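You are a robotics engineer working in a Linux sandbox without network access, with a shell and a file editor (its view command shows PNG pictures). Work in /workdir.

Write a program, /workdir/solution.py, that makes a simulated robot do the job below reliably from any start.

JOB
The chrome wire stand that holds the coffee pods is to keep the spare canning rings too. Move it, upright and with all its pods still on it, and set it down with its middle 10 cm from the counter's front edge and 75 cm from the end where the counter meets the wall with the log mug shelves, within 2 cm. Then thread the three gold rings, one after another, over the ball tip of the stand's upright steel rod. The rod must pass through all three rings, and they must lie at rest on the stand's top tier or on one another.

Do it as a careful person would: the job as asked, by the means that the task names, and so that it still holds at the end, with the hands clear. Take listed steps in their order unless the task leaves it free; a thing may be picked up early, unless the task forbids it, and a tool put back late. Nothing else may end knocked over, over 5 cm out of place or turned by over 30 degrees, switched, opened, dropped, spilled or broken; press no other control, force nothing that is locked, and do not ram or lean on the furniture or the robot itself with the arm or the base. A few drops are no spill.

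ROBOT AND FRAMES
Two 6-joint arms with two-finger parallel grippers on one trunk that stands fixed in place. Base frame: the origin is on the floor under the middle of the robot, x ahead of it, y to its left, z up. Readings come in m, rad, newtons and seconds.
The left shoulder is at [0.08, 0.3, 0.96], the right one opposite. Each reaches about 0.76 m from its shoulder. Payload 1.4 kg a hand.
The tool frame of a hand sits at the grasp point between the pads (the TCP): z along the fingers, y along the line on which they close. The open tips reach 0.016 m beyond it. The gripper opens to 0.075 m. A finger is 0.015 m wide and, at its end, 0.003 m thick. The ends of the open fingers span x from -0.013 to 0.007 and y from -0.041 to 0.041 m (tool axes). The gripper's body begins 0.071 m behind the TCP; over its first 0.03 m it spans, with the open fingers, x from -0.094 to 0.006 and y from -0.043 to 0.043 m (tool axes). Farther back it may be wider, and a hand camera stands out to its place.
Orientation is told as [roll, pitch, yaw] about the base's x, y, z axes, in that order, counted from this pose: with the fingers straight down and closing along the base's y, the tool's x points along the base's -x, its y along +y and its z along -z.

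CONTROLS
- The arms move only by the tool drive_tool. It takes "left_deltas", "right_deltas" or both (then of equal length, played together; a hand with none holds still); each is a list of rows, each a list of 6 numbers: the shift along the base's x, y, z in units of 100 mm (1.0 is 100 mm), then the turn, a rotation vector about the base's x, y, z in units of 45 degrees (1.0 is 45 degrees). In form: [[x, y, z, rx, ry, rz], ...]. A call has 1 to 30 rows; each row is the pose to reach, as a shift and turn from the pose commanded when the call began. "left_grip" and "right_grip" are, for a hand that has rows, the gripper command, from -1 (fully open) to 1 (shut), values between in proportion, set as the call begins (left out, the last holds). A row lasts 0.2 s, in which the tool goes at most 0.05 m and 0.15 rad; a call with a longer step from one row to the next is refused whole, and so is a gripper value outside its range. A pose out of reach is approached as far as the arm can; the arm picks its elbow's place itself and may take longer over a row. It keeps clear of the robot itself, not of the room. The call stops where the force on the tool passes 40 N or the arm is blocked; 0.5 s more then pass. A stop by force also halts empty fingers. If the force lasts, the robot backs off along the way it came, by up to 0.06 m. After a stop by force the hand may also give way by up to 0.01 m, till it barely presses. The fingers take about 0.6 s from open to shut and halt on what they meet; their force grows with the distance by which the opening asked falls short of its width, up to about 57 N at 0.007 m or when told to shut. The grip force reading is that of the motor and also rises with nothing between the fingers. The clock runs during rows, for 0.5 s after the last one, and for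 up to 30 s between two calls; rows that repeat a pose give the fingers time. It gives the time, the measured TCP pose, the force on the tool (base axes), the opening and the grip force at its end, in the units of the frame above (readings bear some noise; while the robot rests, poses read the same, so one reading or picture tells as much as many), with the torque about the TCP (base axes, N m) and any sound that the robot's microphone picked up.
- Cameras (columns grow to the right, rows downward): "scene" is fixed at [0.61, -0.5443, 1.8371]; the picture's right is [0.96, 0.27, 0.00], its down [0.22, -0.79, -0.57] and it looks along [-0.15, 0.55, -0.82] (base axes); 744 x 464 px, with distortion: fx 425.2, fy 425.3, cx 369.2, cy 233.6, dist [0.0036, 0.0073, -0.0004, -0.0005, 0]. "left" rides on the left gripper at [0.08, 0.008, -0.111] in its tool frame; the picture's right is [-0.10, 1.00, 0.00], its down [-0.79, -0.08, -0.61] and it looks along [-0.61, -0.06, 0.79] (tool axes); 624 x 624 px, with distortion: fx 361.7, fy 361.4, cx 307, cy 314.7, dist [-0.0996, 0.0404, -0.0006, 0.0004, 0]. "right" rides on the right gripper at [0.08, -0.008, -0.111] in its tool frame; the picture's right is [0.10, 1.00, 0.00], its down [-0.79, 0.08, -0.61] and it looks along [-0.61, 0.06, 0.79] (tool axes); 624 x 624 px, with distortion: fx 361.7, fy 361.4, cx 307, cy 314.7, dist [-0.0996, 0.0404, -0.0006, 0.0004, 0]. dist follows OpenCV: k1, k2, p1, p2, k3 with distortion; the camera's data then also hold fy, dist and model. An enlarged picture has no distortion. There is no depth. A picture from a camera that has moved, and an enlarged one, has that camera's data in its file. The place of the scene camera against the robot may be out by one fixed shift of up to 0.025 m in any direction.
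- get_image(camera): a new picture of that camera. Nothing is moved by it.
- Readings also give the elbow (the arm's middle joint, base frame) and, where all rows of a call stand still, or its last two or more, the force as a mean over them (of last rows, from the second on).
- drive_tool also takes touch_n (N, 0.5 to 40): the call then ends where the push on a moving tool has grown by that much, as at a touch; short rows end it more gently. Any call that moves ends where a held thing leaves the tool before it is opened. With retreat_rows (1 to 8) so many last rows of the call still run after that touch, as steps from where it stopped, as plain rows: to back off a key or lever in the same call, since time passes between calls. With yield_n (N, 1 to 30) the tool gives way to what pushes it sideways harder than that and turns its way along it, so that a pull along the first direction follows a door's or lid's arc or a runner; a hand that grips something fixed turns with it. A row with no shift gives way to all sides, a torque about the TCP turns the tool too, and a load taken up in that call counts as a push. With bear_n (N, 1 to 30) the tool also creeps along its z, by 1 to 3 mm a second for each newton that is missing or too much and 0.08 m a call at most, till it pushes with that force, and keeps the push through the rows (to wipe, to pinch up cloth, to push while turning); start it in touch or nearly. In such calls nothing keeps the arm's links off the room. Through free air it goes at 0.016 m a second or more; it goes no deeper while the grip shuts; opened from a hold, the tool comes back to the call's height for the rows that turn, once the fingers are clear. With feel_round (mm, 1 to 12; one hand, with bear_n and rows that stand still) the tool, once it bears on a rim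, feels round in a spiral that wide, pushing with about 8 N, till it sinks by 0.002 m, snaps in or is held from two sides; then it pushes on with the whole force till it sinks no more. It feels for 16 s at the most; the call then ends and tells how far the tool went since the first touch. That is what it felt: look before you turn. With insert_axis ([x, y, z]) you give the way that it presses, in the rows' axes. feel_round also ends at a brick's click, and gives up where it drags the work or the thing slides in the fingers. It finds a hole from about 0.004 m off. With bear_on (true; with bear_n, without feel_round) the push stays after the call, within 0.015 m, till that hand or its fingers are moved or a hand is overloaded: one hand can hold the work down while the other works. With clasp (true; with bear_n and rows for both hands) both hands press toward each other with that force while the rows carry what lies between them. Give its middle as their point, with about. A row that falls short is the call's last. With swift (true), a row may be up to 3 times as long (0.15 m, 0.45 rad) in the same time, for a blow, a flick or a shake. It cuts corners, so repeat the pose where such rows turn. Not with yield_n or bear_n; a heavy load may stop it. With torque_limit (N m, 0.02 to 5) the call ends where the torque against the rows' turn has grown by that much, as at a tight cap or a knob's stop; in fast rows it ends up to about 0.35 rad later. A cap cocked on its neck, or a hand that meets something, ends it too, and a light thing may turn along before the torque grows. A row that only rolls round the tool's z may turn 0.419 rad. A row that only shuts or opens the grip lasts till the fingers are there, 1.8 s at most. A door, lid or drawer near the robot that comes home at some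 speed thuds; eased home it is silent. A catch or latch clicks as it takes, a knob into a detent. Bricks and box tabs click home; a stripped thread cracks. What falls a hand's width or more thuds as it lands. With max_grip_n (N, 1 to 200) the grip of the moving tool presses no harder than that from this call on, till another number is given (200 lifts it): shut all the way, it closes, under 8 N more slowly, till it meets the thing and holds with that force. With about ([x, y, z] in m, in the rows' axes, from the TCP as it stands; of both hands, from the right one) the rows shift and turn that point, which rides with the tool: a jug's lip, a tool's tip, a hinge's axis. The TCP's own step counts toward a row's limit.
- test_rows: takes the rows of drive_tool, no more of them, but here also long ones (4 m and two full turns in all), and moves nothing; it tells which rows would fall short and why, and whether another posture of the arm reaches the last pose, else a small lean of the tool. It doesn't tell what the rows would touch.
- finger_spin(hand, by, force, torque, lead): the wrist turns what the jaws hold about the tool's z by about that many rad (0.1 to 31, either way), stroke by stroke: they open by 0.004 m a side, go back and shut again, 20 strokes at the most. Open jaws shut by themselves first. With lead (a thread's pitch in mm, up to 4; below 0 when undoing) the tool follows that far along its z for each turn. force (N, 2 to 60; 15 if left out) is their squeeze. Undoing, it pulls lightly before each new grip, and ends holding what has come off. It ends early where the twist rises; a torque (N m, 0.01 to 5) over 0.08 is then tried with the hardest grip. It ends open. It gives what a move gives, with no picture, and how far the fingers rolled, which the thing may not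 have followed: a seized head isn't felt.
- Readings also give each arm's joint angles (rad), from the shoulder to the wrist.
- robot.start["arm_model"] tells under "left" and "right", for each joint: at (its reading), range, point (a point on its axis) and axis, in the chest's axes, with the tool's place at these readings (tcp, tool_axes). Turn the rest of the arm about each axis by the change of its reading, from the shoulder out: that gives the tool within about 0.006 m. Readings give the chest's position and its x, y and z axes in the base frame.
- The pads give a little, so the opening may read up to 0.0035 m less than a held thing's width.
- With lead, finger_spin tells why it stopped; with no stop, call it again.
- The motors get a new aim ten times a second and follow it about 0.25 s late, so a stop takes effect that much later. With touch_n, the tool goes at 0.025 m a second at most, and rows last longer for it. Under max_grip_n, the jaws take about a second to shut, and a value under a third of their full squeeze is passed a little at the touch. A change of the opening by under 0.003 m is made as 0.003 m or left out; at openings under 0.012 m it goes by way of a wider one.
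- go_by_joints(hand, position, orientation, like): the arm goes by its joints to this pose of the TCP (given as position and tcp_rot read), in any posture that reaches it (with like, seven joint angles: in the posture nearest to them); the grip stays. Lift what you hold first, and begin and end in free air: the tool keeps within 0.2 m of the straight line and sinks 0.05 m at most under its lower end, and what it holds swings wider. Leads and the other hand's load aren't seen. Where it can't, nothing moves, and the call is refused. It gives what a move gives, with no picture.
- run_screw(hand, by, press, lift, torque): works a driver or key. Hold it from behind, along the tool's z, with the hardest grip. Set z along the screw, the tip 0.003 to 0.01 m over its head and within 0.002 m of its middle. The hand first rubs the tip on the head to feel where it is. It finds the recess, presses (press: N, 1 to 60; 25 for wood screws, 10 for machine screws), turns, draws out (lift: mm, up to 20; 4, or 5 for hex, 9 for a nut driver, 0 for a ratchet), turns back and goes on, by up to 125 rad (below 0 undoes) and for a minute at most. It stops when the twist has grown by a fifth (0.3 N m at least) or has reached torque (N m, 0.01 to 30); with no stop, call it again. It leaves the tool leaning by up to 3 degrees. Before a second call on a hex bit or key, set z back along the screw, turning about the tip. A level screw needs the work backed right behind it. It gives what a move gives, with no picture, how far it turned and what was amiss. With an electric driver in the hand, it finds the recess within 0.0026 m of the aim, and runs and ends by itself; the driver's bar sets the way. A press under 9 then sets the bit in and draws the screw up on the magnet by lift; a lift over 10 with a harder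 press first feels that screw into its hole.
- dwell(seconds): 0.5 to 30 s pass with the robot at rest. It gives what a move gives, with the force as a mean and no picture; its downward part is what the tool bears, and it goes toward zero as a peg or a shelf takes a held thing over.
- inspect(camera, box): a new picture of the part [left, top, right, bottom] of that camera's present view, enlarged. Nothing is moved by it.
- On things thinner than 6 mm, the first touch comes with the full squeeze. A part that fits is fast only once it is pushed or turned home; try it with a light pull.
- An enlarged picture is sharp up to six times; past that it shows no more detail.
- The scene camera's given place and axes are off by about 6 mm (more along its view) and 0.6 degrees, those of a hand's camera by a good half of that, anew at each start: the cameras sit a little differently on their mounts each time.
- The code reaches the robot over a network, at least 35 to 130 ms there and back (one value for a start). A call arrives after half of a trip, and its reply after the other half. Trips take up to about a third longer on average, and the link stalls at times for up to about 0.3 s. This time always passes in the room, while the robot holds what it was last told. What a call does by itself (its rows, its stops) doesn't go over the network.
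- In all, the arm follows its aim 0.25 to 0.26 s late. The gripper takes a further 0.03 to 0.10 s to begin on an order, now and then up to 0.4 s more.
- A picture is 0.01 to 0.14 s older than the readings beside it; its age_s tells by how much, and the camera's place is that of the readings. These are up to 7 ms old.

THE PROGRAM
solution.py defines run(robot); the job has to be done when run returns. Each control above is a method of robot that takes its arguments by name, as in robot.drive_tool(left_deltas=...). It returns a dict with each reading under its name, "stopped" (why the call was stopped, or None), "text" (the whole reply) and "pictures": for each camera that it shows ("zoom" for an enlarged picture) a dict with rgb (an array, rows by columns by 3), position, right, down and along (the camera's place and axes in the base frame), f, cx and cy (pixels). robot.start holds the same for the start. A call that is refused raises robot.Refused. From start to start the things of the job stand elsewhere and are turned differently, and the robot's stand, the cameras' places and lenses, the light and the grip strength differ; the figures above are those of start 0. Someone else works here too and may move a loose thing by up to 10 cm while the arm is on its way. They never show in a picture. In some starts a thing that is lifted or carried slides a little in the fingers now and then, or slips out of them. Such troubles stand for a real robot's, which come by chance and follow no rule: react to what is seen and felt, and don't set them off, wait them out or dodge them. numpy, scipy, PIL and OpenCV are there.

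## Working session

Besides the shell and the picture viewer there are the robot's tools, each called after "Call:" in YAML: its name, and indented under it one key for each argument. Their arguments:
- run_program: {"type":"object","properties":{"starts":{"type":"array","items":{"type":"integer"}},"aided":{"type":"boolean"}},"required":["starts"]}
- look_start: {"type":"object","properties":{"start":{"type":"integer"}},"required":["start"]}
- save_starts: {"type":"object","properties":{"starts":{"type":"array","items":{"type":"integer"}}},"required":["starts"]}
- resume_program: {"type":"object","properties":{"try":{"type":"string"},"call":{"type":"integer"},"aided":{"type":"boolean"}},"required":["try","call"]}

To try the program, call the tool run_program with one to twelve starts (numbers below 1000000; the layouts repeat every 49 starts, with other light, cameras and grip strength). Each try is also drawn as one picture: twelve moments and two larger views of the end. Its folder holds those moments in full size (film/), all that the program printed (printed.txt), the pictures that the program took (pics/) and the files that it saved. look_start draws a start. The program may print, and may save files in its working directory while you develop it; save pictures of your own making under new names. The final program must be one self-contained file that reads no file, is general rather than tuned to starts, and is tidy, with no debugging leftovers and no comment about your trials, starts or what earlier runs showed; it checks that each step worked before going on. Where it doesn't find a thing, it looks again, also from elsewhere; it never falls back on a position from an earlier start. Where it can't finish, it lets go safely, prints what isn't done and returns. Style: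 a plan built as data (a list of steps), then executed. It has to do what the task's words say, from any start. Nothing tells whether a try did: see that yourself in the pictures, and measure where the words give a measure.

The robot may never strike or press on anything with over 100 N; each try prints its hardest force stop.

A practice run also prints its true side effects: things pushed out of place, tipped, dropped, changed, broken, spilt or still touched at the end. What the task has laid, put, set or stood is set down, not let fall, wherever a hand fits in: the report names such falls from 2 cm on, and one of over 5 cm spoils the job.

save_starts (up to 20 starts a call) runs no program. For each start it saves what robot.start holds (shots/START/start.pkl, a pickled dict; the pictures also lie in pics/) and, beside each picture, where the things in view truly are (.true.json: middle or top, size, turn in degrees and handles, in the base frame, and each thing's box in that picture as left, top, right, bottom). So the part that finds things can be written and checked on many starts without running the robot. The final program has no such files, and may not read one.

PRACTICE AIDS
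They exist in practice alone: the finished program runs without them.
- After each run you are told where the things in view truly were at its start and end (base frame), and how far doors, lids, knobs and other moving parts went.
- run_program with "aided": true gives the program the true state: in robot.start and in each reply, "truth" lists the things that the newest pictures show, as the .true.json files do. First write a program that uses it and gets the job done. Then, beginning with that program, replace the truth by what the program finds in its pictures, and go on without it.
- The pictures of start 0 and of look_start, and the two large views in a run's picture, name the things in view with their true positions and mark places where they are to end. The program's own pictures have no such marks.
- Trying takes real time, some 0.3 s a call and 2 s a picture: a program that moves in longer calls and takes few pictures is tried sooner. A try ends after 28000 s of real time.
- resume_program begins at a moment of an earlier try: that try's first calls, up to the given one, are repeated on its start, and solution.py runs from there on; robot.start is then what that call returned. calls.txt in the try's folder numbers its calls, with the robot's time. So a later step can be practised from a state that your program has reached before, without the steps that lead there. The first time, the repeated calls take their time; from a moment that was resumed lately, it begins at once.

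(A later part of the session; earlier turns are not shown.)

View /workdir/dev/m.png

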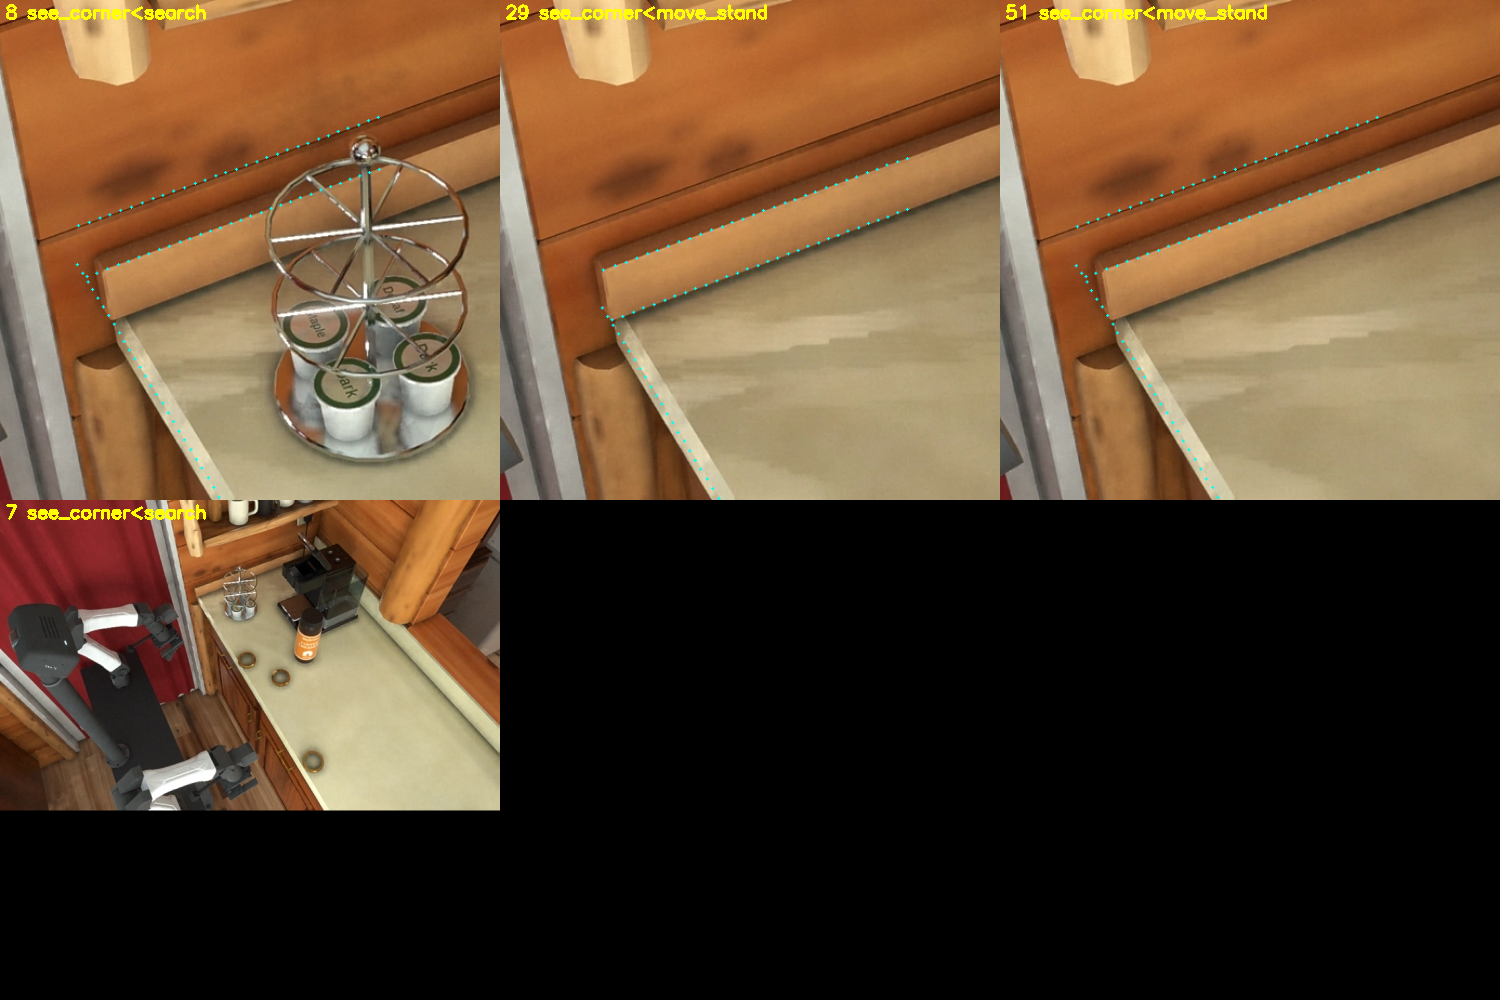

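```bash
cd /workdir/dev; wc -l src/*.py; cat src/a_head.py; cat src/d_room.py
```

```text
   65 src/a_head.py
  338 src/b_vision.py
  270 src/c_arm.py
   92 src/d_room.py
   88 src/dbg.py
  733 src/e_job.py
   86 src/x_aided.py
 1672 total
"""Move the pod stand to its new place, then thread the three canning rings over its rod.

The scene camera finds the counter's corner and the things on it. Every grasp and every
threading is then aimed with the hand's own camera, by fitting the thing's known outline.
Lengths are in metres; the hand's tilt (from straight down) and yaw are in degrees.
"""
from collections import Counter, namedtuple
from functools import cache

import cv2
import numpy as np
from scipy.spatial.transform import Rotation

# The job.
FROM_EDGE, FROM_WALL = 0.10, 0.75
RING_COUNT = 3

# Sizes of the things and of the fixed furniture.
COUNTER_Z = 0.91
COUNTER_SPAN = ((0.40, 0.90), (-0.70, 0.70))   # the x and y within which things are sought
SLAB_THICKNESS, SLAB_CHAMFER, HANDLES_PROUD = 0.035, 0.0075, 0.015
TRIM_DEPTH, TRIM_HEIGHTS = 0.02, (0.005, 0.06)
POD_COUNT, POD_RIM, POD_TOP = 4, 0.0215, 0.052
BASE_RADIUS, BASE_HEIGHT = 0.0742, 0.0075
HOOP_RADIUS, HOOP_HEIGHTS, WIRE_RADIUS = 0.0699, (0.0904, 0.1654), 0.0018
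TIER_HEIGHT = HOOP_HEIGHTS[1] + WIRE_RADIUS
ROD_RADIUS, BALL_RADIUS, BALL_HEIGHT = 0.0033, 0.0108, 0.2393
RING_RADIUS, RING_HOLE, RING_HEIGHT = 0.0368, 0.0292, 0.015
RING_WALL, RING_CHAMFER = 0.0024, 0.0014
CANISTER_RADIUS, CANISTER_HEIGHT, LABEL_HEIGHTS = 0.043, 0.25, (0.03, 0.17)

UP = np.array([0.0, 0.0, 1.0])
ZERO = np.zeros(3)
LEVEL = np.eye(3)


class Trouble(Exception):
    """A step cannot go on."""


def unit(vectors):
    return vectors / (np.linalg.norm(vectors, axis=-1, keepdims=True) + 1e-12)


def turn(rotvec):
    return Rotation.from_rotvec(rotvec).as_matrix()


def rotvec_of(matrix):
    return Rotation.from_matrix(matrix).as_rotvec()


def heading(yaw):
    return np.array([np.cos(np.radians(yaw)), np.sin(np.radians(yaw)), 0.0])


def at_height(point, z):
    return np.array([point[0], point[1], z])


def apart(a, b):
    """Distance as seen from above."""
    return float(np.hypot(a[0] - b[0], a[1] - b[1]))


# ---------------------------------------------------------------------------- room

# Boxes of fixed furniture: from and to which depth behind the counter's front edge,
# distance from the wall and height over the counter.
FIXTURES = np.array([
    [[-0.2, -1, -1], [1, 0.02, 2]],           # wall and trim
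    [[-1, -1, -1], [-0.08, 0.1, 2]],          # curtain
    [[0, -1, 0.36], [1, 0.14, 2]],            # mug shelves
    [[-0.02, 0.09, 0.33], [0.04, 0.15, 2]],   # their post
    [[0.31, 0.18, 0], [1, 0.42, 0.4]],        # coffee machine
])
MARGIN, LEAST_MARGIN = 0.025, 0.004


def outside(excess):
    """Signed distance from a box or can, given by how much a point exceeds each of its extents."""
    return np.linalg.norm(np.maximum(excess, 0), axis=-1) + np.minimum(excess.max(-1), 0)


def ring_of_spheres(radius, z, size):
    return np.c_[circle(radius, z, 16)[:, :3], np.full(16, size)]


def as_cargo(spheres, held):
    """Spheres that cover a thing, in the tool frame of the hand that holds it."""
    return np.c_[held.place + spheres[:, :3] @ held.axes.T, spheres[:, 3]]


RING_SPHERES = ring_of_spheres(RING_RADIUS - 0.007, 0, 0.008)
STAND_SPHERES = np.vstack([ring_of_spheres(BASE_RADIUS - 0.004, z, 0.005) for z in (0.005, *HOOP_HEIGHTS)])


class Room:
    """What has been seen of the counter and the things on it."""

    def __init__(self):
        self.corner, self.axes, self.corner_score = None, LEVEL, 0.0
        self.stand, self.canister, self.rings = None, None, []
        self.threaded, self.top_ring = 0, ZERO   # how many rings are on the rod, and the top one's place on the stand

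    def on_counter(self, depth, from_wall):
        return self.corner + self.axes @ [depth, from_wall, 0]

    def measures(self, points):
        """Depth behind the front edge, distance from the wall and height over the counter."""
        return (points - self.corner) @ self.axes

    @property
    def goal(self):
        """Midway between the places that the slab's face and the drawer handles give as the front edge."""
        return self.on_counter(FROM_EDGE - HANDLES_PROUD / 2, FROM_WALL)

    def clearance(self, spheres, without=None):
        """For each pose, how far its spheres keep from everything but the thing named. Fingers may touch the counter."""
        points = spheres[..., :3]
        local = self.measures(points)
        gaps = [outside(np.maximum(low - local, local - high)) for low, high in FIXTURES]
        over_counter = outside(np.stack([-local[..., 0], local[..., 2]], -1))
        gaps.append(np.where(np.arange(spheres.shape[1]) < len(HAND_SPHERES), over_counter, np.inf))
        cans = [(self.stand, BASE_RADIUS, TIER_HEIGHT), (self.stand, BALL_RADIUS, BALL_HEIGHT + BALL_RADIUS),
                (self.canister, CANISTER_RADIUS, CANISTER_HEIGHT),
                *((ring, RING_RADIUS, RING_HEIGHT / 2) for ring in self.rings)]
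        for thing, radius, height in cans:
            if thing is not None and thing is not without:
                away = points - thing.place
                gaps.append(outside(np.stack([np.hypot(away[..., 0], away[..., 1]) - radius, away[..., 2] - height], -1)))
        return (np.min(gaps, axis=0) - spheres[..., 3]).min(-1)

    def risk(self, arm, spots, gap, without=None, held=None, cover=NO_SPHERES):
        """0 for a way with room to spare, more for a tight one, infinite if it is blocked or out of reach."""
        path = arm.route(spots, held.place if held else ZERO)
        if path is None:
            return np.inf
        room = self.clearance(arm.spheres(path, gap, as_cargo(cover, held) if held else cover), without)
        if room.min() < min(LEAST_MARGIN, room[0] - 0.003):
            return np.inf
        tight = np.maximum(1 - room / MARGIN, 0) ** 2
        return float(tight.max() + tight.mean())


def safest(options, risk, good_enough=0.05):
    """The option of least risk, the earlier ones being preferred, and its risk; None if all are barred."""
    best, least = None, np.inf
    for number, option in enumerate(options):
        if least < good_enough + 0.01 * number:
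            break
        value = risk(option) + 0.01 * number
        if value < least:
            best, least = option, value
    return best, least
```

```bash
cd /workdir/dev; cat src/b_vision.py
```

```text
# ---------------------------------------------------------------------------- pictures

EDGE_NOISE = 0.002

# A thing's foot (or a ring's middle), its axes, and how well its outline matched (0 to 1).
Sighting = namedtuple("Sighting", "place axes score")


def camera_axes(picture):
    return Rotation.from_matrix(np.transpose([picture["right"], picture["down"], picture["along"]])).as_matrix()


def sample(image, pixels):
    """The image's values at rows and columns of pixels; zero outside it."""
    return cv2.remap(image, np.ascontiguousarray(pixels, np.float32), None, cv2.INTER_LINEAR)


class View:
    """An undistorted picture with its camera, its edges and its golden parts."""

    def __init__(self, picture, eye, axes):
        self.eye, self.axes = eye, axes
        self.f, self.centre = picture["f"], np.array([picture["cx"], picture["cy"]])
        self.size = np.array(picture["rgb"].shape[1::-1])
        self.rgb = cv2.GaussianBlur(picture["rgb"].astype(np.float32), (0, 0), 0.8)
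        dx, dy = (cv2.Sobel(np.log(self.rgb + 25), -1, *way, scale=1 / 8) for way in ((1, 0), (0, 1)))
        xx, xy, yy = (dx * dx).sum(2), (dx * dy).sum(2), (dy * dy).sum(2)
        self.edges = np.dstack([xx - yy, 2 * xy]) / (xx + yy + EDGE_NOISE)[..., None]
        red, green, blue = cv2.split(self.rgb)
        self.gold = (np.minimum(red, green) - blue) / (red + green + blue + 20)

    def project(self, points):
        local = (points - self.eye) @ self.axes
        return self.centre + self.f * local[..., :2] / np.maximum(local[..., 2:], 0.01)

    def shows(self, pixels):
        return np.all((pixels > 1) & (pixels < self.size - 2), axis=-1)

    def pixels_per_metre(self, point):
        return self.f / np.linalg.norm(point - self.eye)

    def trace(self, points, tangents):
        """The pixels of an outline, and the directions across it."""
        pixels = self.project(points)
        way = unit(self.project(points + 1e-4 * tangents) - pixels)
        return pixels, np.stack([-way[..., 1], way[..., 0]], -1)

    def support(self, pixels, across, blur=0):
        """How well the picture's edges agree with an outline, point by point (-1 to 1)."""
        field = sample(cv2.GaussianBlur(self.edges, (0, 0), blur) if blur else self.edges, pixels)
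        x, y = across[..., 0], across[..., 1]
        return field[..., 0] * (x * x - y * y) + field[..., 1] * 2 * x * y


# An outline is a function of the eye's place in the thing's frame. It gives rows of
# points on the visible contours, each followed by the contour's direction.

def circle(radius, z, count=72):
    angles = np.linspace(0, 2 * np.pi, count, endpoint=False)
    cos, sin = np.cos(angles), np.sin(angles)
    return np.c_[radius * cos, radius * sin, np.full(count, z), -sin, cos, np.zeros(count)]


def line(start, end, count):
    return np.c_[np.linspace(start, end, count), np.tile(unit(np.subtract(end, start)), (count, 1))]


def tube(core, radius, eye):
    sideways = np.c_[radius * unit(np.cross(core[:, :3] - eye, core[:, 3:])), np.zeros((len(core), 3))]
    return np.vstack([core + sideways, core - sideways])


def facing(rim, eye):
    return (rim[:, :2] * (eye[:2] - rim[:, :2])).sum(1) > 0


def sight_radius(rim, eye, z):
    """How far from the axis the lines of sight to a rim's points pass the height z."""
    share = (z - eye[2]) / (rim[:, 2:3] - eye[2])
    return np.linalg.norm(eye[:2] + share * (rim[:, :2] - eye[:2]), axis=1)


def ball_outline(eye, count):
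    to_ball = unit(BALL_HEIGHT * UP - eye)
    sideways = unit(np.cross(to_ball, UP))
    disc = np.array([sideways, np.cross(to_ball, sideways), to_ball])
    return (circle(BALL_RADIUS, 0, count).reshape(-1, 2, 3) @ disc).reshape(-1, 6) + np.r_[BALL_HEIGHT * UP, ZERO]


def rod_outline(eye, lowest):
    return tube(line(lowest * UP, (BALL_HEIGHT - BALL_RADIUS) * UP, 36), ROD_RADIUS, eye)


def tip_outline(eye):
    return np.vstack([ball_outline(eye, 150), rod_outline(eye, TIER_HEIGHT + 2 * RING_HEIGHT)])


def stand_outline(eye):
    hoops = [tube(circle(HOOP_RADIUS, z), WIRE_RADIUS, eye) for z in HOOP_HEIGHTS]
    base = np.vstack([circle(BASE_RADIUS, 0), circle(BASE_RADIUS, BASE_HEIGHT)])
    return np.vstack([ball_outline(eye, 32), rod_outline(eye, HOOP_HEIGHTS[0]), *hoops, base[facing(base, eye)]])


def ring_outline(eye):
    if eye[2] < 0:
        return ring_outline(eye * [1, 1, -1]) * [1, 1, -1, 1, 1, -1]
    half = RING_HEIGHT / 2
    wall = np.vstack([circle(RING_RADIUS, -half), circle(RING_RADIUS, half - RING_CHAMFER)])
    top = circle(RING_RADIUS - RING_CHAMFER / 2, half - RING_CHAMFER / 3)
    foot = circle(RING_RADIUS - RING_WALL, -half)
    sides = tube(line(-0.7 * half * UP, 0.5 * half * UP, 10), RING_RADIUS, eye)
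    return np.vstack([wall[facing(wall, eye)], top[~facing(top, eye)], sides, circle(RING_HOLE, half),
                      foot[sight_radius(foot, eye, half) < RING_HOLE]])


def canister_outline(eye):
    rims = np.vstack([circle(CANISTER_RADIUS, z) for z in (0, *LABEL_HEIGHTS)])
    sides = tube(line(ZERO, LABEL_HEIGHTS[1] * UP, 50), CANISTER_RADIUS, eye)
    return np.vstack([rims[facing(rims, eye)], sides])


def placed(outline, view, place, axes):
    rows = outline((view.eye - place) @ axes)
    return rows[:, :3] @ axes.T + place, rows[:, 3:] @ axes.T


def match(view, outline, place, axes=LEVEL):
    """The share of an outline that the picture bears out."""
    pixels, across = view.trace(*placed(outline, view, place, axes))
    shown = view.shows(pixels)
    return float(view.support(pixels[None], across[None])[0][shown].sum() / max(shown.sum(), 0.4 * len(shown)))


def fit(view, outline, place, axes, lean, reach):
    """Pull an outline onto the edges within reach, leaning it by about lean at the most."""
    freedom = np.array([0.03, 0.03, 0.03, lean, lean])
    moved = np.zeros(5)
    for width in np.geomspace(max(reach * view.pixels_per_metre(place), 1.5), 1.0, 8).repeat(3):
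        points, tangents = placed(outline, view, place, axes)
        pixels, across = view.trace(points, tangents)
        offsets = np.arange(-round(3 * width), round(3 * width) + 1.0)
        strength = view.support(pixels[:, None] + offsets[:, None] * across[:, None], across[:, None])
        pull = np.maximum(strength, 0) ** 2 * np.exp(-0.5 * (offsets / width) ** 2)
        total = pull.sum(1) + 1e-9
        weight = total / (total + 1.0) / (2 * width) ** 2
        ways = [*LEVEL, *(np.cross(axis, points - place) for axis in LEVEL[:2])]
        slopes = np.stack([((view.project(points + 1e-5 * way) - pixels) * across).sum(1) for way in ways], 1)
        slopes *= freedom / 1e-5
        step = np.linalg.solve(slopes.T * weight @ slopes + np.eye(5),
                               1.5 * slopes.T @ (weight * (pull @ offsets) / total) - moved)
        moved += step
        place, axes = place + (step * freedom)[:3], turn(np.r_[(step * freedom)[3:], 0]) @ axes
    return Sighting(place, axes, match(view, outline, place, axes))


def turned_to(eye, places, rows):
    """Rows made for an eye along +x, for a round thing at each place: turned so as to face the eye."""
    ahead = unit((eye - places) * [1, 1, 0])
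    frames = np.stack([ahead, np.cross(UP, ahead), np.broadcast_to(UP, ahead.shape)], 1)
    return rows @ frames


def edge_evidence(view, outline, places, leans, blur):
    """How well the blurred edges agree with the outline at each of many poses."""
    away = view.eye - places.mean(0)
    rows = outline(np.array([np.hypot(away[0], away[1]), 0, away[2]]))[::3]
    points, tangents = (turned_to(view.eye, places, part) @ leans for part in (rows[:, :3], rows[:, 3:]))
    return view.support(*view.trace(points + places[:, None], tangents), blur).mean(1)


def ring_evidence(view, places):
    """How much of the way round each place is golden against its surroundings and its middle (up to 1)."""
    body, outside = circle(0.034, 0.003, 24)[:, :3], circle(0.05, 0, 24)[:, :3]
    outside[:, 2] = -outside[:, 0] * RING_HEIGHT / 0.1
    body, outside, middle = (sample(view.gold, view.project(turned_to(view.eye, places, part) + places[:, None]))
                             for part in (body, outside, np.zeros((1, 3))))
    contrast = [np.clip((body - other) / 0.07, -1, 1).mean(1) for other in (outside, middle)]
    return 0.7 * contrast[0] + 0.3 * contrast[1]


def golden_wall(view, ring):
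    """Whether a good part of a ring's near wall is golden."""
    wall = circle(RING_RADIUS, -0.002)
    points = wall[facing(wall, (view.eye - ring.place) @ ring.axes), :3] @ ring.axes.T + ring.place
    return np.mean(sample(view.gold, view.project(points)[None]) > 0.1) > 0.3


def peaks(places, scores, spacing, count):
    """Indices of the best scores whose places lie apart."""
    found, scores = [], scores.copy()
    while len(found) < count and scores.max() > -np.inf:
        found.append(int(scores.argmax()))
        scores[np.linalg.norm(places - places[found[-1]], axis=1) < spacing] = -np.inf
    return found


def locate(view, outline, guess, spread, lean=0.0, axes=LEVEL):
    """The best fit of an outline within about spread (along x, y, z) of a guess."""
    def steepness(place, axes):
        return np.abs((unit(view.eye - place) * axes[..., 2]).sum(-1))

    def edge_on(*pose):
        """Any two lines would pass for a ring seen edge-on, so that counts only where it is expected."""
        return (steepness(*pose) < min(0.11, steepness(guess, axes) - 0.085)) & (outline is ring_outline)

    def plausible(seen):
        return (np.linalg.norm(seen.place - guess) < 2 * np.max(spread) + 0.003 and not edge_on(seen.place, seen.axes)
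                and (outline is not ring_outline or golden_wall(view, seen)))

    draws = np.random.default_rng(0).uniform(-1, 1, (6000, 5))
    places = guess + spread * draws[:, :3]
    leans = turn(np.c_[lean * draws[:, 3:], np.zeros(len(draws))]) @ axes
    reach = max(0.002, 0.04 * np.max(spread))
    scores = edge_evidence(view, outline, places, leans.transpose(0, 2, 1), reach * view.pixels_per_metre(guess))
    starts = [(places[i], leans[i]) for i in peaks(places, scores - edge_on(places, leans), 3 * reach, 8)]
    fits = [fit(view, outline, *start, lean, 1.3 * reach) for start in [(guess, axes), *starts]]
    return max([Sighting(guess, axes, 0.0), *filter(plausible, fits)], key=lambda seen: seen.score)


def grid(step, z):
    """Places all over the counter."""
    xs, ys = (np.arange(low, high, step) for low, high in COUNTER_SPAN)
    return np.stack(np.meshgrid(xs, ys, [z]), -1).reshape(-1, 3)


def ring_candidates(view):
    """Places on the counter where the picture may show a ring."""
    places = grid(0.005, COUNTER_Z + RING_HEIGHT / 2)
    scores = ring_evidence(view, places)
    return [places[i] for i in peaks(places, scores, 0.05, 6) if scores[i] > 0.55]


def count_pods(view, stand):
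    """How many green-rimmed lids show on the stand's base."""
    red, green, blue = cv2.split(view.rgb / np.sqrt(np.median(view.rgb, axis=(0, 1)) + 1))
    greenish = np.float32(green > 1.1 * np.maximum(red, blue))
    lids = np.vstack([circle(radius, POD_TOP, 120)[:, :3] for radius in np.arange(0.03, 0.07, 0.002)])
    rims = (lids[:, None] + circle(POD_RIM, 0, 36)[:, :3]) @ stand.axes.T + stand.place
    scores = sample(greenish, view.project(rims)).mean(1)
    return sum(scores[i] > 0.27 for i in peaks(lids, scores, 2 * POD_RIM, 6))


def counter_colour(view):
    """The commonest colour of the counter's front part."""
    places = grid(0.01, COUNTER_Z)
    pixels = view.project(places[(places[:, 0] < 0.65) & (np.abs(places[:, 1]) < 0.45)])
    return np.median(sample(view.rgb, pixels[view.shows(pixels)][None]), axis=(0, 1))


def shade_of(view, colour, mix):
    """A weighed sum of the logarithms of red, green and blue that is zero for the colour given."""
    return np.float32(np.log((view.rgb + 10) / (colour + 10)) @ mix)


def step_scores(view, shade, starts, ends, inward):
    """How clearly a shade drops past zero across each of many lines (up to 1), going against inward."""
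    points = np.linspace(starts, ends, 100, axis=1)
    pixels, across = view.trace(points, unit(ends - starts)[:, None])
    across *= np.sign(((view.project(points + 0.001 * inward) - pixels) * across).sum(2, keepdims=True))
    steps = 0
    for far in (1, 2, 3):
        inside, outside = sample(shade, pixels + far * across), sample(shade, pixels - far * across)
        steps += np.tanh((inside - outside) / 0.3) * np.clip(1 + np.minimum(inside, -outside) / 0.2, 0, 1) / 3
    steps *= np.clip(2 * view.support(pixels, across), 0, 1)
    shown = view.shows(pixels + 3 * across) & view.shows(pixels - 3 * across)
    return (steps * shown).sum(1) / np.maximum(shown.sum(1), 40)


def find_front_edge(view):
    """Two points of the slab's front edge, the one nearer the wall last, or None."""
    x, slant = (part.ravel() for part in np.meshgrid(np.arange(0.33, 0.62, 0.001), np.arange(-0.04, 0.041, 0.002)))
    z = COUNTER_Z - np.where(view.eye[0] > x, SLAB_CHAMFER, SLAB_THICKNESS)
    starts, ends = np.c_[x - slant, np.full_like(x, -0.45), z], np.c_[x + slant, np.full_like(x, 0.45), z]
    scores = step_scores(view, shade_of(view, counter_colour(view), (0, 0, 1)) + 0.3, starts, ends, LEVEL[0])
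    best = scores.argmax()
    return (at_height(starts[best], COUNTER_Z), at_height(ends[best], COUNTER_Z)) if scores[best] > 0.3 else None


def find_wall(view, colour, near, along):
    """Where the front edge meets the wall, and how clearly (0 if not).

    It is told by both edges of the wooden trim, with wood between them and the bare counter before them.
    """
    places, inward = near + np.arange(-0.2, 0.2, 0.001)[:, None] * along, 0.26 * np.cross(UP, along)
    paleness = shade_of(view, colour, (-2, 1, 1))
    lower, upper = (step_scores(view, paleness + drop, places + z * UP, places + z * UP + inward, along)
                    for z, drop in zip(TRIM_HEIGHTS, (0.4, 0.85)))
    foot = np.linspace(places, places + inward, 100, axis=1)
    between, before = ((sample(paleness, view.project(foot + shift)) < -0.4).mean(1) for shift in (0.03 * UP, 0.015 * along))
    scores = (lower + 0.1) * (upper + 0.1) * np.maximum(between - before, 0)
    best, rival = peaks(places, scores, 0.02, 2)
    return places[best] - TRIM_DEPTH * along, scores[best] * (scores[best] > max(0.07, 2 * scores[rival]))


class Camera:
    """Takes enlarged pictures. A hand camera's eye and axes are kept in the tool frame."""

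    def __init__(self, robot, name, arm=None):
        self.robot, self.name, self.arm = robot, name, arm
        picture = robot.start["pictures"][name]
        self.f, self.centre = picture["f"], np.array([picture["cx"], picture["cy"]])
        self.size = np.array(picture["rgb"].shape[1::-1])
        self.eye, self.axes = np.array(picture["position"]), camera_axes(picture)
        if arm:
            self.eye, self.axes = arm.axes.T @ (self.eye - arm.tcp), arm.axes.T @ self.axes

    def pose(self):
        if self.arm is None:
            return self.eye, self.axes
        return self.arm.spot(self.eye).point, self.arm.true_axes @ self.axes

    def look(self, point=None, radius=0.0):
        """A picture of all within radius of a point, or of the whole view."""
        box = np.r_[0, 0, self.size]
        if point is not None:
            eye, axes = self.pose()
            local = (point - eye) @ axes
            scale = self.f / max(local[2], 0.05)
            half = np.clip(scale * radius, self.size.min() / 12, self.size.min() / 2)
            middle = np.clip(self.centre + scale * local[:2], half, self.size - half)
            box = np.r_[middle - half, middle + half]
        picture = self.robot.inspect(camera=self.name, box=[int(value) for value in box])["pictures"]["zoom"]
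        if self.arm:
            axes = camera_axes(picture) @ self.axes.T
            self.arm.update(picture["position"] - axes @ self.eye, axes)
        return View(picture, *self.pose())

    def level(self, sightings, heights):
        """Put the camera's pose right, given upright things and the heights of their places."""
        rows, misses = [np.diag([1 / 0.012, 1 / 0.012, 1 / 0.02])], [ZERO]
        for (place, axes, _), height in zip(sightings, heights):
            x, y, _ = place - self.eye
            rows.append([[y / 0.003, -x / 0.003, 1 / 0.003], [0, 1 / 0.008, 0], [1 / 0.008, 0, 0]])
            misses.append([(height - place[2]) / 0.003, -axes[0, 2] / 0.008, axes[1, 2] / 0.008])
        about_x, about_y, rise = np.linalg.lstsq(np.vstack(rows), np.concatenate(misses), rcond=None)[0]
        self.eye, self.axes = self.eye + rise * UP, turn([about_x, about_y, 0]) @ self.axes
```

```bash
cd /workdir/dev; sed -n 1,380p src/e_job.py
```

```text
# ---------------------------------------------------------------------------- grasps

GRIP_HEIGHTS = (0.197, 0.204, BALL_HEIGHT, BALL_HEIGHT)   # on the stand, by the number of rings on its rod
STAND_LIFT, STAND_WEIGHT = 0.030, 4.8
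RING_GAP, RING_TILT, RING_LIFT = 0.04, 45, 0.032
OVER_BALL = BALL_HEIGHT + BALL_RADIUS + 0.034
ON_ROD = 0.034   # a ring whose middle is nearer to the rod than this lies round it
STAND_MATCH, TIP_MATCH, RING_MATCH, HELD_MATCH = 0.34, 0.4, 0.48, 0.38

StandGrasp = namedtuple("StandGrasp", "arm tilt yaw height", defaults=[GRIP_HEIGHTS[0]])
RingGrasp = namedtuple("RingGrasp", "arm side yaw")   # side: +1 pinches the ring's left wall, -1 its right one


def at_rod(stand, grasp, back):
    """The level hand, this far short of its grip on the rod. From afar it looks down on the stand."""
    grip = stand.place + grasp.height * stand.axes[:, 2] - back * heading(grasp.yaw)
    return Spot(grip, 45, grasp.yaw) if back > 0.15 else Spot(grip, grasp.tilt, grasp.yaw, 2)


def at_wall_of(ring, grasp, above):
    """The hand this far above the pinch on a ring's wall, where the fingertips all but touch the counter."""
    shift = grasp.side * 0.0335 * heading(grasp.yaw + 90) - 0.008 * heading(grasp.yaw) + (0.0065 + above) * UP
    return Spot(ring.place + shift, RING_TILT, grasp.yaw, 8 + 100 * above)


def way_to_ring(ring, grasp):
    hover = at_wall_of(ring, grasp, 0.04)
    gate = Spot(hover.point + 0.05 * UP - 0.12 * heading(grasp.yaw), 35, grasp.yaw)
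    return [grasp.arm.ready, gate, hover]


def in_hand_at(spot, thing):
    """How a thing would lie in a hand that takes it at a spot."""
    axes = hand_axes(spot.tilt, spot.yaw)
    return thing._replace(place=(thing.place - spot.point) @ axes, axes=axes.T @ thing.axes)


def lean_of(thing):
    return float(np.degrees(np.arccos(min(thing.axes[2, 2], 1.0))))


def is_clear_ring(view, seen):
    return seen.score > RING_MATCH and ring_evidence(view, seen.place[None])[0] > 0.57


def is_pinched(held):
    """Whether a ring, given in the tool frame, has its wall between the fingertips."""
    x, y, z = held.place @ held.axes
    return np.hypot(np.hypot(x, y) - RING_RADIUS + RING_WALL / 2, z) < 0.017


def upright(place):
    return Sighting(place, LEVEL, 1.0)


def rested(thing, eye, z, middle):
    """A thing seen from afar, slid along the line of sight to the height z if it seems to stand flat there."""
    if lean_of(thing) > 4 or abs(thing.place[2] - z) > 0.012:
        return thing
    sight = thing.place + middle * UP - eye
    return thing._replace(place=thing.place + sight * (z - thing.place[2]) / sight[2], axes=LEVEL)


# ---------------------------------------------------------------------------- job

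class Job:
    """The actions of the plan and their checks."""

    def __init__(self, robot):
        self.left, self.right = self.arms = Arm(robot, "left"), Arm(robot, "right")
        self.scene = Camera(robot, "scene")
        self.room = Room()
        self.drawn_back = self.levelled = self.lined_up = self.surveyed = self.stack_seen = False
        self.usual_shift = ZERO   # between the arms' readings and the scene camera
        self.held = {}   # arm: the thing in its hand, in the tool frame
        self.pods = 0    # the most that have shown on the stand since it was last set down
        self.attempts = []   # the grasps tried since a thing was last brought to its place, and where

    # Finding things.

    def search(self, find):
        """Let find use the scene camera, then the hands' cameras from several places, until it succeeds."""
        if find(self.scene):
            return True
        for arm in self.arms:
            inward = -np.sign(arm.base[1])
            lookouts = [Spot(at_height(arm.base + 0.25 * heading(swing), 1.12), 20, swing) for swing in (35 * inward, 0)]
            arm.go(arm.ready)
            found = any(arm.try_go(spot) and (find(self.scene) or find(arm.camera)) for spot in lookouts)
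            arm.go(arm.ready, arm.home)
            if found:
                return True
        return False

    def see_stand(self, camera):
        """The stand as a camera sees it: near its last place, or else anywhere along the counter."""
        areas = [(np.array([0.65, y, COUNTER_Z]), 0.2) for y in (0.45, 0.15, -0.15, -0.45)]
        lean = 0.06 if camera.arm else 0.02
        if self.room.stand:
            areas.insert(0, (self.room.stand.place, 0.05))
        for middle, spread in areas:
            view = camera.look(middle + 0.125 * UP, spread + 0.1)
            seen = locate(view, stand_outline, middle, np.array([spread, spread, 0.02]), lean)
            if seen.score < STAND_MATCH:
                seen = locate(view, stand_outline, middle, np.array([spread, spread, 0.02]), 0.2)
            if seen.score > 0.8 * STAND_MATCH and spread > 0.1:
                view = camera.look(seen.place + 0.125 * UP, 0.15)
                seen = locate(view, stand_outline, seen.place, np.full(3, 0.015), 0.03, seen.axes)
            if seen.score > STAND_MATCH:
                return seen, view
        return None, None

    def see_rings(self, camera, whole):
        found = []
        for place in ring_candidates(whole):
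            view = camera.look(place, 0.07)
            seen = locate(view, ring_outline, place, np.array([0.025, 0.025, 0.025]), 0.06 if camera.arm else 0.02)
            if is_clear_ring(view, seen) and all(apart(seen.place, other.place) > 0.04 for other in found):
                found.append(seen)
            if len(found) == RING_COUNT:
                break
        return found

    def find_stand(self):
        def find(camera):
            seen, view = self.see_stand(camera)
            if seen:
                self.room.stand = rested(seen, view.eye, COUNTER_Z, 0.125)
                self.pods = max(self.pods, count_pods(view, seen))
            return seen is not None

        if not self.search(find):
            raise Trouble("the stand is nowhere to be seen")
        return self.room.stand

    def look_at_pods(self):
        def find(camera):
            seen, view = self.see_stand(camera)
            self.pods = max(self.pods, count_pods(view, seen) if seen else 0)
            return self.pods >= POD_COUNT

        self.search(find)

    def stand_has_moved(self):
        """Whether the scene camera shows the stand away from its last place; the new place is noted."""
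        last = self.room.stand.place
        view = self.scene.look(last + 0.125 * UP, 0.23)
        if match(view, stand_outline, last) > STAND_MATCH:
            return False
        seen = locate(view, stand_outline, last, np.array([0.12, 0.12, 0.01]), 0.02)
        if seen.score < STAND_MATCH or apart(seen.place, last) < 0.015:
            return False
        self.room.stand = rested(seen, view.eye, COUNTER_Z, 0.125)
        return True

    def survey(self):
        """Look anew where the stand, the canister and the loose rings are."""
        room = self.room
        room.rings = []

        def find(camera):
            whole = camera.look()
            if camera is self.scene:
                seen = locate(whole, canister_outline, np.array([0.7, 0.05, COUNTER_Z]), np.array([0.2, 0.25, 0.005]))
                room.canister = seen if seen.score > 0.55 else room.canister
            for seen in self.see_rings(camera, whole):
                ring = rested(seen, whole.eye, COUNTER_Z + RING_HEIGHT / 2, 0)
                if all(apart(ring.place, other.place) > 0.05 for other in room.rings):
                    room.rings.append(ring)
            return len(room.rings) + room.threaded >= RING_COUNT

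        self.find_stand()
        self.search(find)
        self.stack_seen &= len(room.rings) + room.threaded == RING_COUNT
        self.surveyed = True

    def level_scene_camera(self):
        """Tell the counter's plane by the seeming sizes of the things on it."""
        stand, _ = self.see_stand(self.scene)
        things = [(ring, COUNTER_Z + RING_HEIGHT / 2) for ring in self.see_rings(self.scene, self.scene.look())]
        things += [(stand, COUNTER_Z)] * (2 if stand else 0)
        if not things:
            raise Trouble("the scene camera shows neither the stand nor a ring")
        self.scene.level(*zip(*things))
        self.room.stand, self.levelled = stand, True

    def see_corner(self, camera):
        """Measure where the front edge meets the wall, and keep the clearest measurement."""
        whole = camera.look()
        edge = find_front_edge(self.scene.look() if camera.arm else whole) or find_front_edge(whole)
        if edge is None:
            return False
        along = unit(edge[0] - edge[1])
        near = edge[1] - 0.1 * along
        corner, score = find_wall(camera.look(near + 0.13 * np.cross(UP, along), 0.2), counter_colour(whole), near, along)
        if score > self.room.corner_score:
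            self.room.corner, self.room.corner_score = corner, score
            self.room.axes = np.c_[np.cross(UP, along), along, UP]
        return self.room.corner is not None

    def find_corner(self):
        self.search(self.see_corner)

    def sight(self, arm, outline, thing, size, spread, lean):
        """A thing at rest as a hand sees it. Its known height and lean tell how the hand truly lies."""
        is_ring = outline is ring_outline
        middle = thing.place if is_ring else thing.place + 0.125 * UP
        view = arm.camera.look(middle, size + spread)
        spreads = np.array([spread, spread, min(0.7 * spread, 0.03)])
        for widen in (1, 1.6):
            seen = locate(view, outline, thing.place, widen * spreads, widen * lean, thing.axes)
            if is_clear_ring(view, seen) if is_ring else seen.score > STAND_MATCH:
                break
        else:
            raise Trouble(f"the {arm.side} hand does not see the thing where it was")
        if np.linalg.norm(np.cross(seen.axes[:, 2], thing.axes[:, 2])) > 0.25 or abs(seen.place - thing.place)[2] > 0.05:
            raise Trouble(f"the thing before the {arm.side} hand does not lie as it did")
        seen_in_hand = arm.into_hand(seen)
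        arm.align(seen.axes[:, 2], thing.axes[:, 2])
        arm.shift = arm.shift + (thing.place - arm.out_of_hand(seen_in_hand).place) * UP
        return thing._replace(place=arm.out_of_hand(seen_in_hand).place, score=seen.score)

    def orient(self, arm, size, spread, lean):
        """Let a hand tell from the stand how it lies against the room."""
        seen = self.sight(arm, stand_outline, self.room.stand, size, spread, lean)
        arm.shift = arm.shift + self.room.stand.place - seen.place

    def orient_by_ball(self, arm):
        """The same from close over the stand. The ball mirrors its surroundings, so only its direction counts."""
        foot = self.room.stand.place
        view = arm.camera.look(foot + (BALL_HEIGHT - 0.015) * UP, 0.05)
        seen = locate(view, tip_outline, foot, np.full(3, 0.018))
        expected, found = (place + BALL_HEIGHT * UP - view.eye for place in (foot, seen.place))
        miss = expected - unit(found) * np.linalg.norm(expected)
        if seen.score < TIP_MATCH or np.linalg.norm(miss) > 0.02:
            raise Trouble("the ball is not where it was")
        arm.shift = arm.shift + miss

    def line_up(self):
        """Bring the arms into line with the scene camera, by a hand's look at the stand."""
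        stand = self.find_stand()
        arm = min(self.arms, key=lambda arm: apart(arm.base, stand.place))
        arm.go(arm.ready, at_rod(stand, StandGrasp(arm, 45, arm.bearing(stand.place) + 15), 0.22))
        by_hand = self.sight(arm, stand_outline, stand, 0.13, 0.08, 0.1)
        by_scene, view = self.see_stand(self.scene)
        self.room.stand = rested(by_scene, view.eye, COUNTER_Z, 0.125) if by_scene else stand
        if apart(self.room.stand.place, by_hand.place) > 0.06:
            raise Trouble("the cameras disagree on where the stand is")
        self.left.shift = self.right.shift = self.usual_shift = arm.shift + self.room.stand.place - by_hand.place
        self.lined_up = True
        self.withdraw(arm)

    # Getting out of the way.

    def draw_back(self):
        for arm in self.arms:
            now = arm.spot()
            arm.go(now._replace(point=np.array([min(now.point[0], 0.35), now.point[1], 0.97])), arm.home)
            arm.anchor()
        self.drawn_back = self.hands_clear()

    def hands_clear(self):
        return not self.held and all(arm.is_home for arm in self.arms)

    def withdraw(self, arm):
        """Take an empty hand home, backwards or over whatever is in the way."""
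        now = arm.spot()
        if arm.is_home:
            return
        back = -np.clip(apart(now.point, arm.base) - 0.3, 0, 0.14) * heading(now.yaw)
        rises = (0, 0.03, 0.1, 0.2) if arm.gap > 0.06 else (0.035, 0.1, 0.2)   # half-open fingers may be astride a ring
        ways = [[moved(now, rise * UP), moved(now, rise * UP + back), arm.ready, arm.home] for rise in rises]
        way = safest(ways, lambda way: self.room.risk(arm, [now, *way], arm.gap))[0] if self.room.corner is not None else None
        arm.go(*(way or ways[0]), load=0)
        arm.anchor()

    def let_go(self):
        """Set down whatever a hand still holds, take both hands home, and forget how they seemed to lie."""
        for arm in self.arms:
            outline, held = self.held.get(arm, (None, None))
            if outline is stand_outline and arm.gap > 0.002:
                self.lower_stand(arm, held, at_height(arm.spot(held.place).point, COUNTER_Z))
                self.release_stand(arm)
            elif self.lined_up and not arm.is_home:
                self.stand_has_moved()
                if outline is ring_outline and arm.gap > 0.002:
                    self.put_ring_aside(arm, held)
            self.held.pop(arm, None)
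            self.withdraw(arm)
            arm.skew, arm.shift = LEVEL, self.usual_shift

    def failures(self, grasp, thing):
        """Added risk for a hand, and more for a grasp, that has already failed on a thing where it is now."""
        return sum(0.3 + 0.6 * (tried[:2] == grasp[:2] and abs(tried.yaw - grasp.yaw) < 6)
                   for tried, place in self.attempts if tried.arm is grasp.arm and apart(place, thing.place) < 0.02)

    # Moving the stand.

    def way_with_stand(self, grasp, held, target, lean=1):
        """The safest way for the stand's foot, just over the counter, and its risk. It may lean so far to get there."""
        room, arm, start = self.room, grasp.arm, self.room.stand.place
        (depth, here), (_, there) = room.measures(start)[:2], room.measures(target)[:2]
        lead = np.clip(there - here, -0.2, 0.2) / 2

        def way(lane, first):
            places = [room.on_counter(lane, here + first), room.on_counter(lane, there - lead), target]
            return [Spot(at_height(place, COUNTER_Z + STAND_LIFT), grasp.tilt, arm.bearing(place) + 5, lean + 2)
                    for place in places]

        lifted = Spot(at_height(start, COUNTER_Z + STAND_LIFT), grasp.tilt, grasp.yaw, lean + 2)
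        ways = [way(lane, first) for lane in (0.085, 0.06, 0.13) for first in (lead, lead / 3)]
        if arm.reach(ways[0][-1]._replace(leeway=lean), held.place, arm.q) is None:
            return None, np.inf
        return safest(ways, lambda way: room.risk(arm, [lifted, *way], 0.008, room.stand, held, STAND_SPHERES), 0.6)

    def stand_targets(self):
        """The goal, and then free places on the way from which the other hand can take the stand on."""
        room = self.room
        stages = [room.on_counter(depth, FROM_WALL - short)
                  for depth in (0.09, 0.13, 0.065) for short in (0.05, 0.035, 0.08, 0.12, 0.16, 0.2, 0.25, 0.3, 0.02)]
        return [room.goal, *(place for place in stages
                             if self.is_free(place, BASE_RADIUS) and apart(place, room.stand.place) > 0.03)]

    def plan_stand(self):
        """The safest grasp that takes the stand to the best target that can be reached, or None."""
        room, stand = self.room, self.room.stand
        arms = sorted(self.arms, key=lambda arm: apart(arm.base, stand.place))
        grasps = [StandGrasp(arm, tilt, arm.bearing(stand.place) + swing, GRIP_HEIGHTS[room.threaded])
                  for arm in arms for tilt in (85, 90) for swing in (10, 20, 0, 30, -10)]

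        @cache
        def pick_risk(grasp):
            way = [grasp.arm.ready, *(at_rod(stand, grasp, back) for back in (0.2, 0.12, 0))]
            return self.failures(grasp, stand) + room.risk(grasp.arm, way, FULL_GAP, stand)

        def risk(grasp, target):
            if pick_risk(grasp) == np.inf:
                return np.inf
            held = in_hand_at(at_rod(stand, grasp, 0), stand)
            return pick_risk(grasp) + self.way_with_stand(grasp, held, target)[1]

        plans = (safest(grasps, lambda grasp: risk(grasp, target), 0.7)[0] for target in self.stand_targets())
        return next((grasp for grasp in plans if grasp), None)

    def take_stand(self, grasp):
        """Close in on the rod, looking at each stage, and shut the fingers on it."""
        arm, room = grasp.arm, self.room
        self.attempts.append((grasp, room.stand.place))
        arm.set_gap(FULL_GAP)
        arm.go(arm.ready, at_rod(room.stand, grasp, 0.2))
        for back in (0.12, 0.06, 0, 0, 0):
            before, spread = room.stand, 0.04 if back > 0.05 else 0.025
            room.stand = self.sight(arm, stand_outline, before, 0.13, spread, 3 * spread)
            if apart(room.stand.place, before.place) > spread:
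                raise Trouble("the stand has been moved")
            spot = at_rod(room.stand, grasp, back)
            if np.linalg.norm(spot.point - arm.spot().point) < 0.004:
                break
            arm.go(spot, stride=0.03 if back else 0.015, within=0.01 if back else 0.003)
        held = arm.into_hand(room.stand)
        arm.set_gap(0)
        if not 0.004 < arm.gap < (0.012 if grasp.height < BALL_HEIGHT else 0.026):
            arm.set_gap(FULL_GAP)
            raise Trouble("the fingers did not close on the rod")
        held = held._replace(place=held.place - [0, (held.place + grasp.height * held.axes[:, 2])[1], 0])
        self.held[arm] = (stand_outline, held)
        return held

    def see_held_stand(self, arm):
        """Check that the stand still hangs in the hand, and tell how. The hand's skew takes up its lean."""
        held = self.held[arm][1]
        if arm.gap < 0.004:
            raise Trouble("the stand has slipped out of the fingers")
        guess = arm.out_of_hand(held)
        for camera in (self.scene, arm.camera):
            view = camera.look(guess.place + 0.125 * UP, 0.17)
            for lean in (0.04, 0.2):
                seen = locate(view, stand_outline, guess.place, np.full(3, 0.02 + 0.1 * lean), lean, guess.axes)
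                if seen.score > STAND_MATCH:
                    arm.align(guess.axes[:, 2], seen.axes[:, 2])
```

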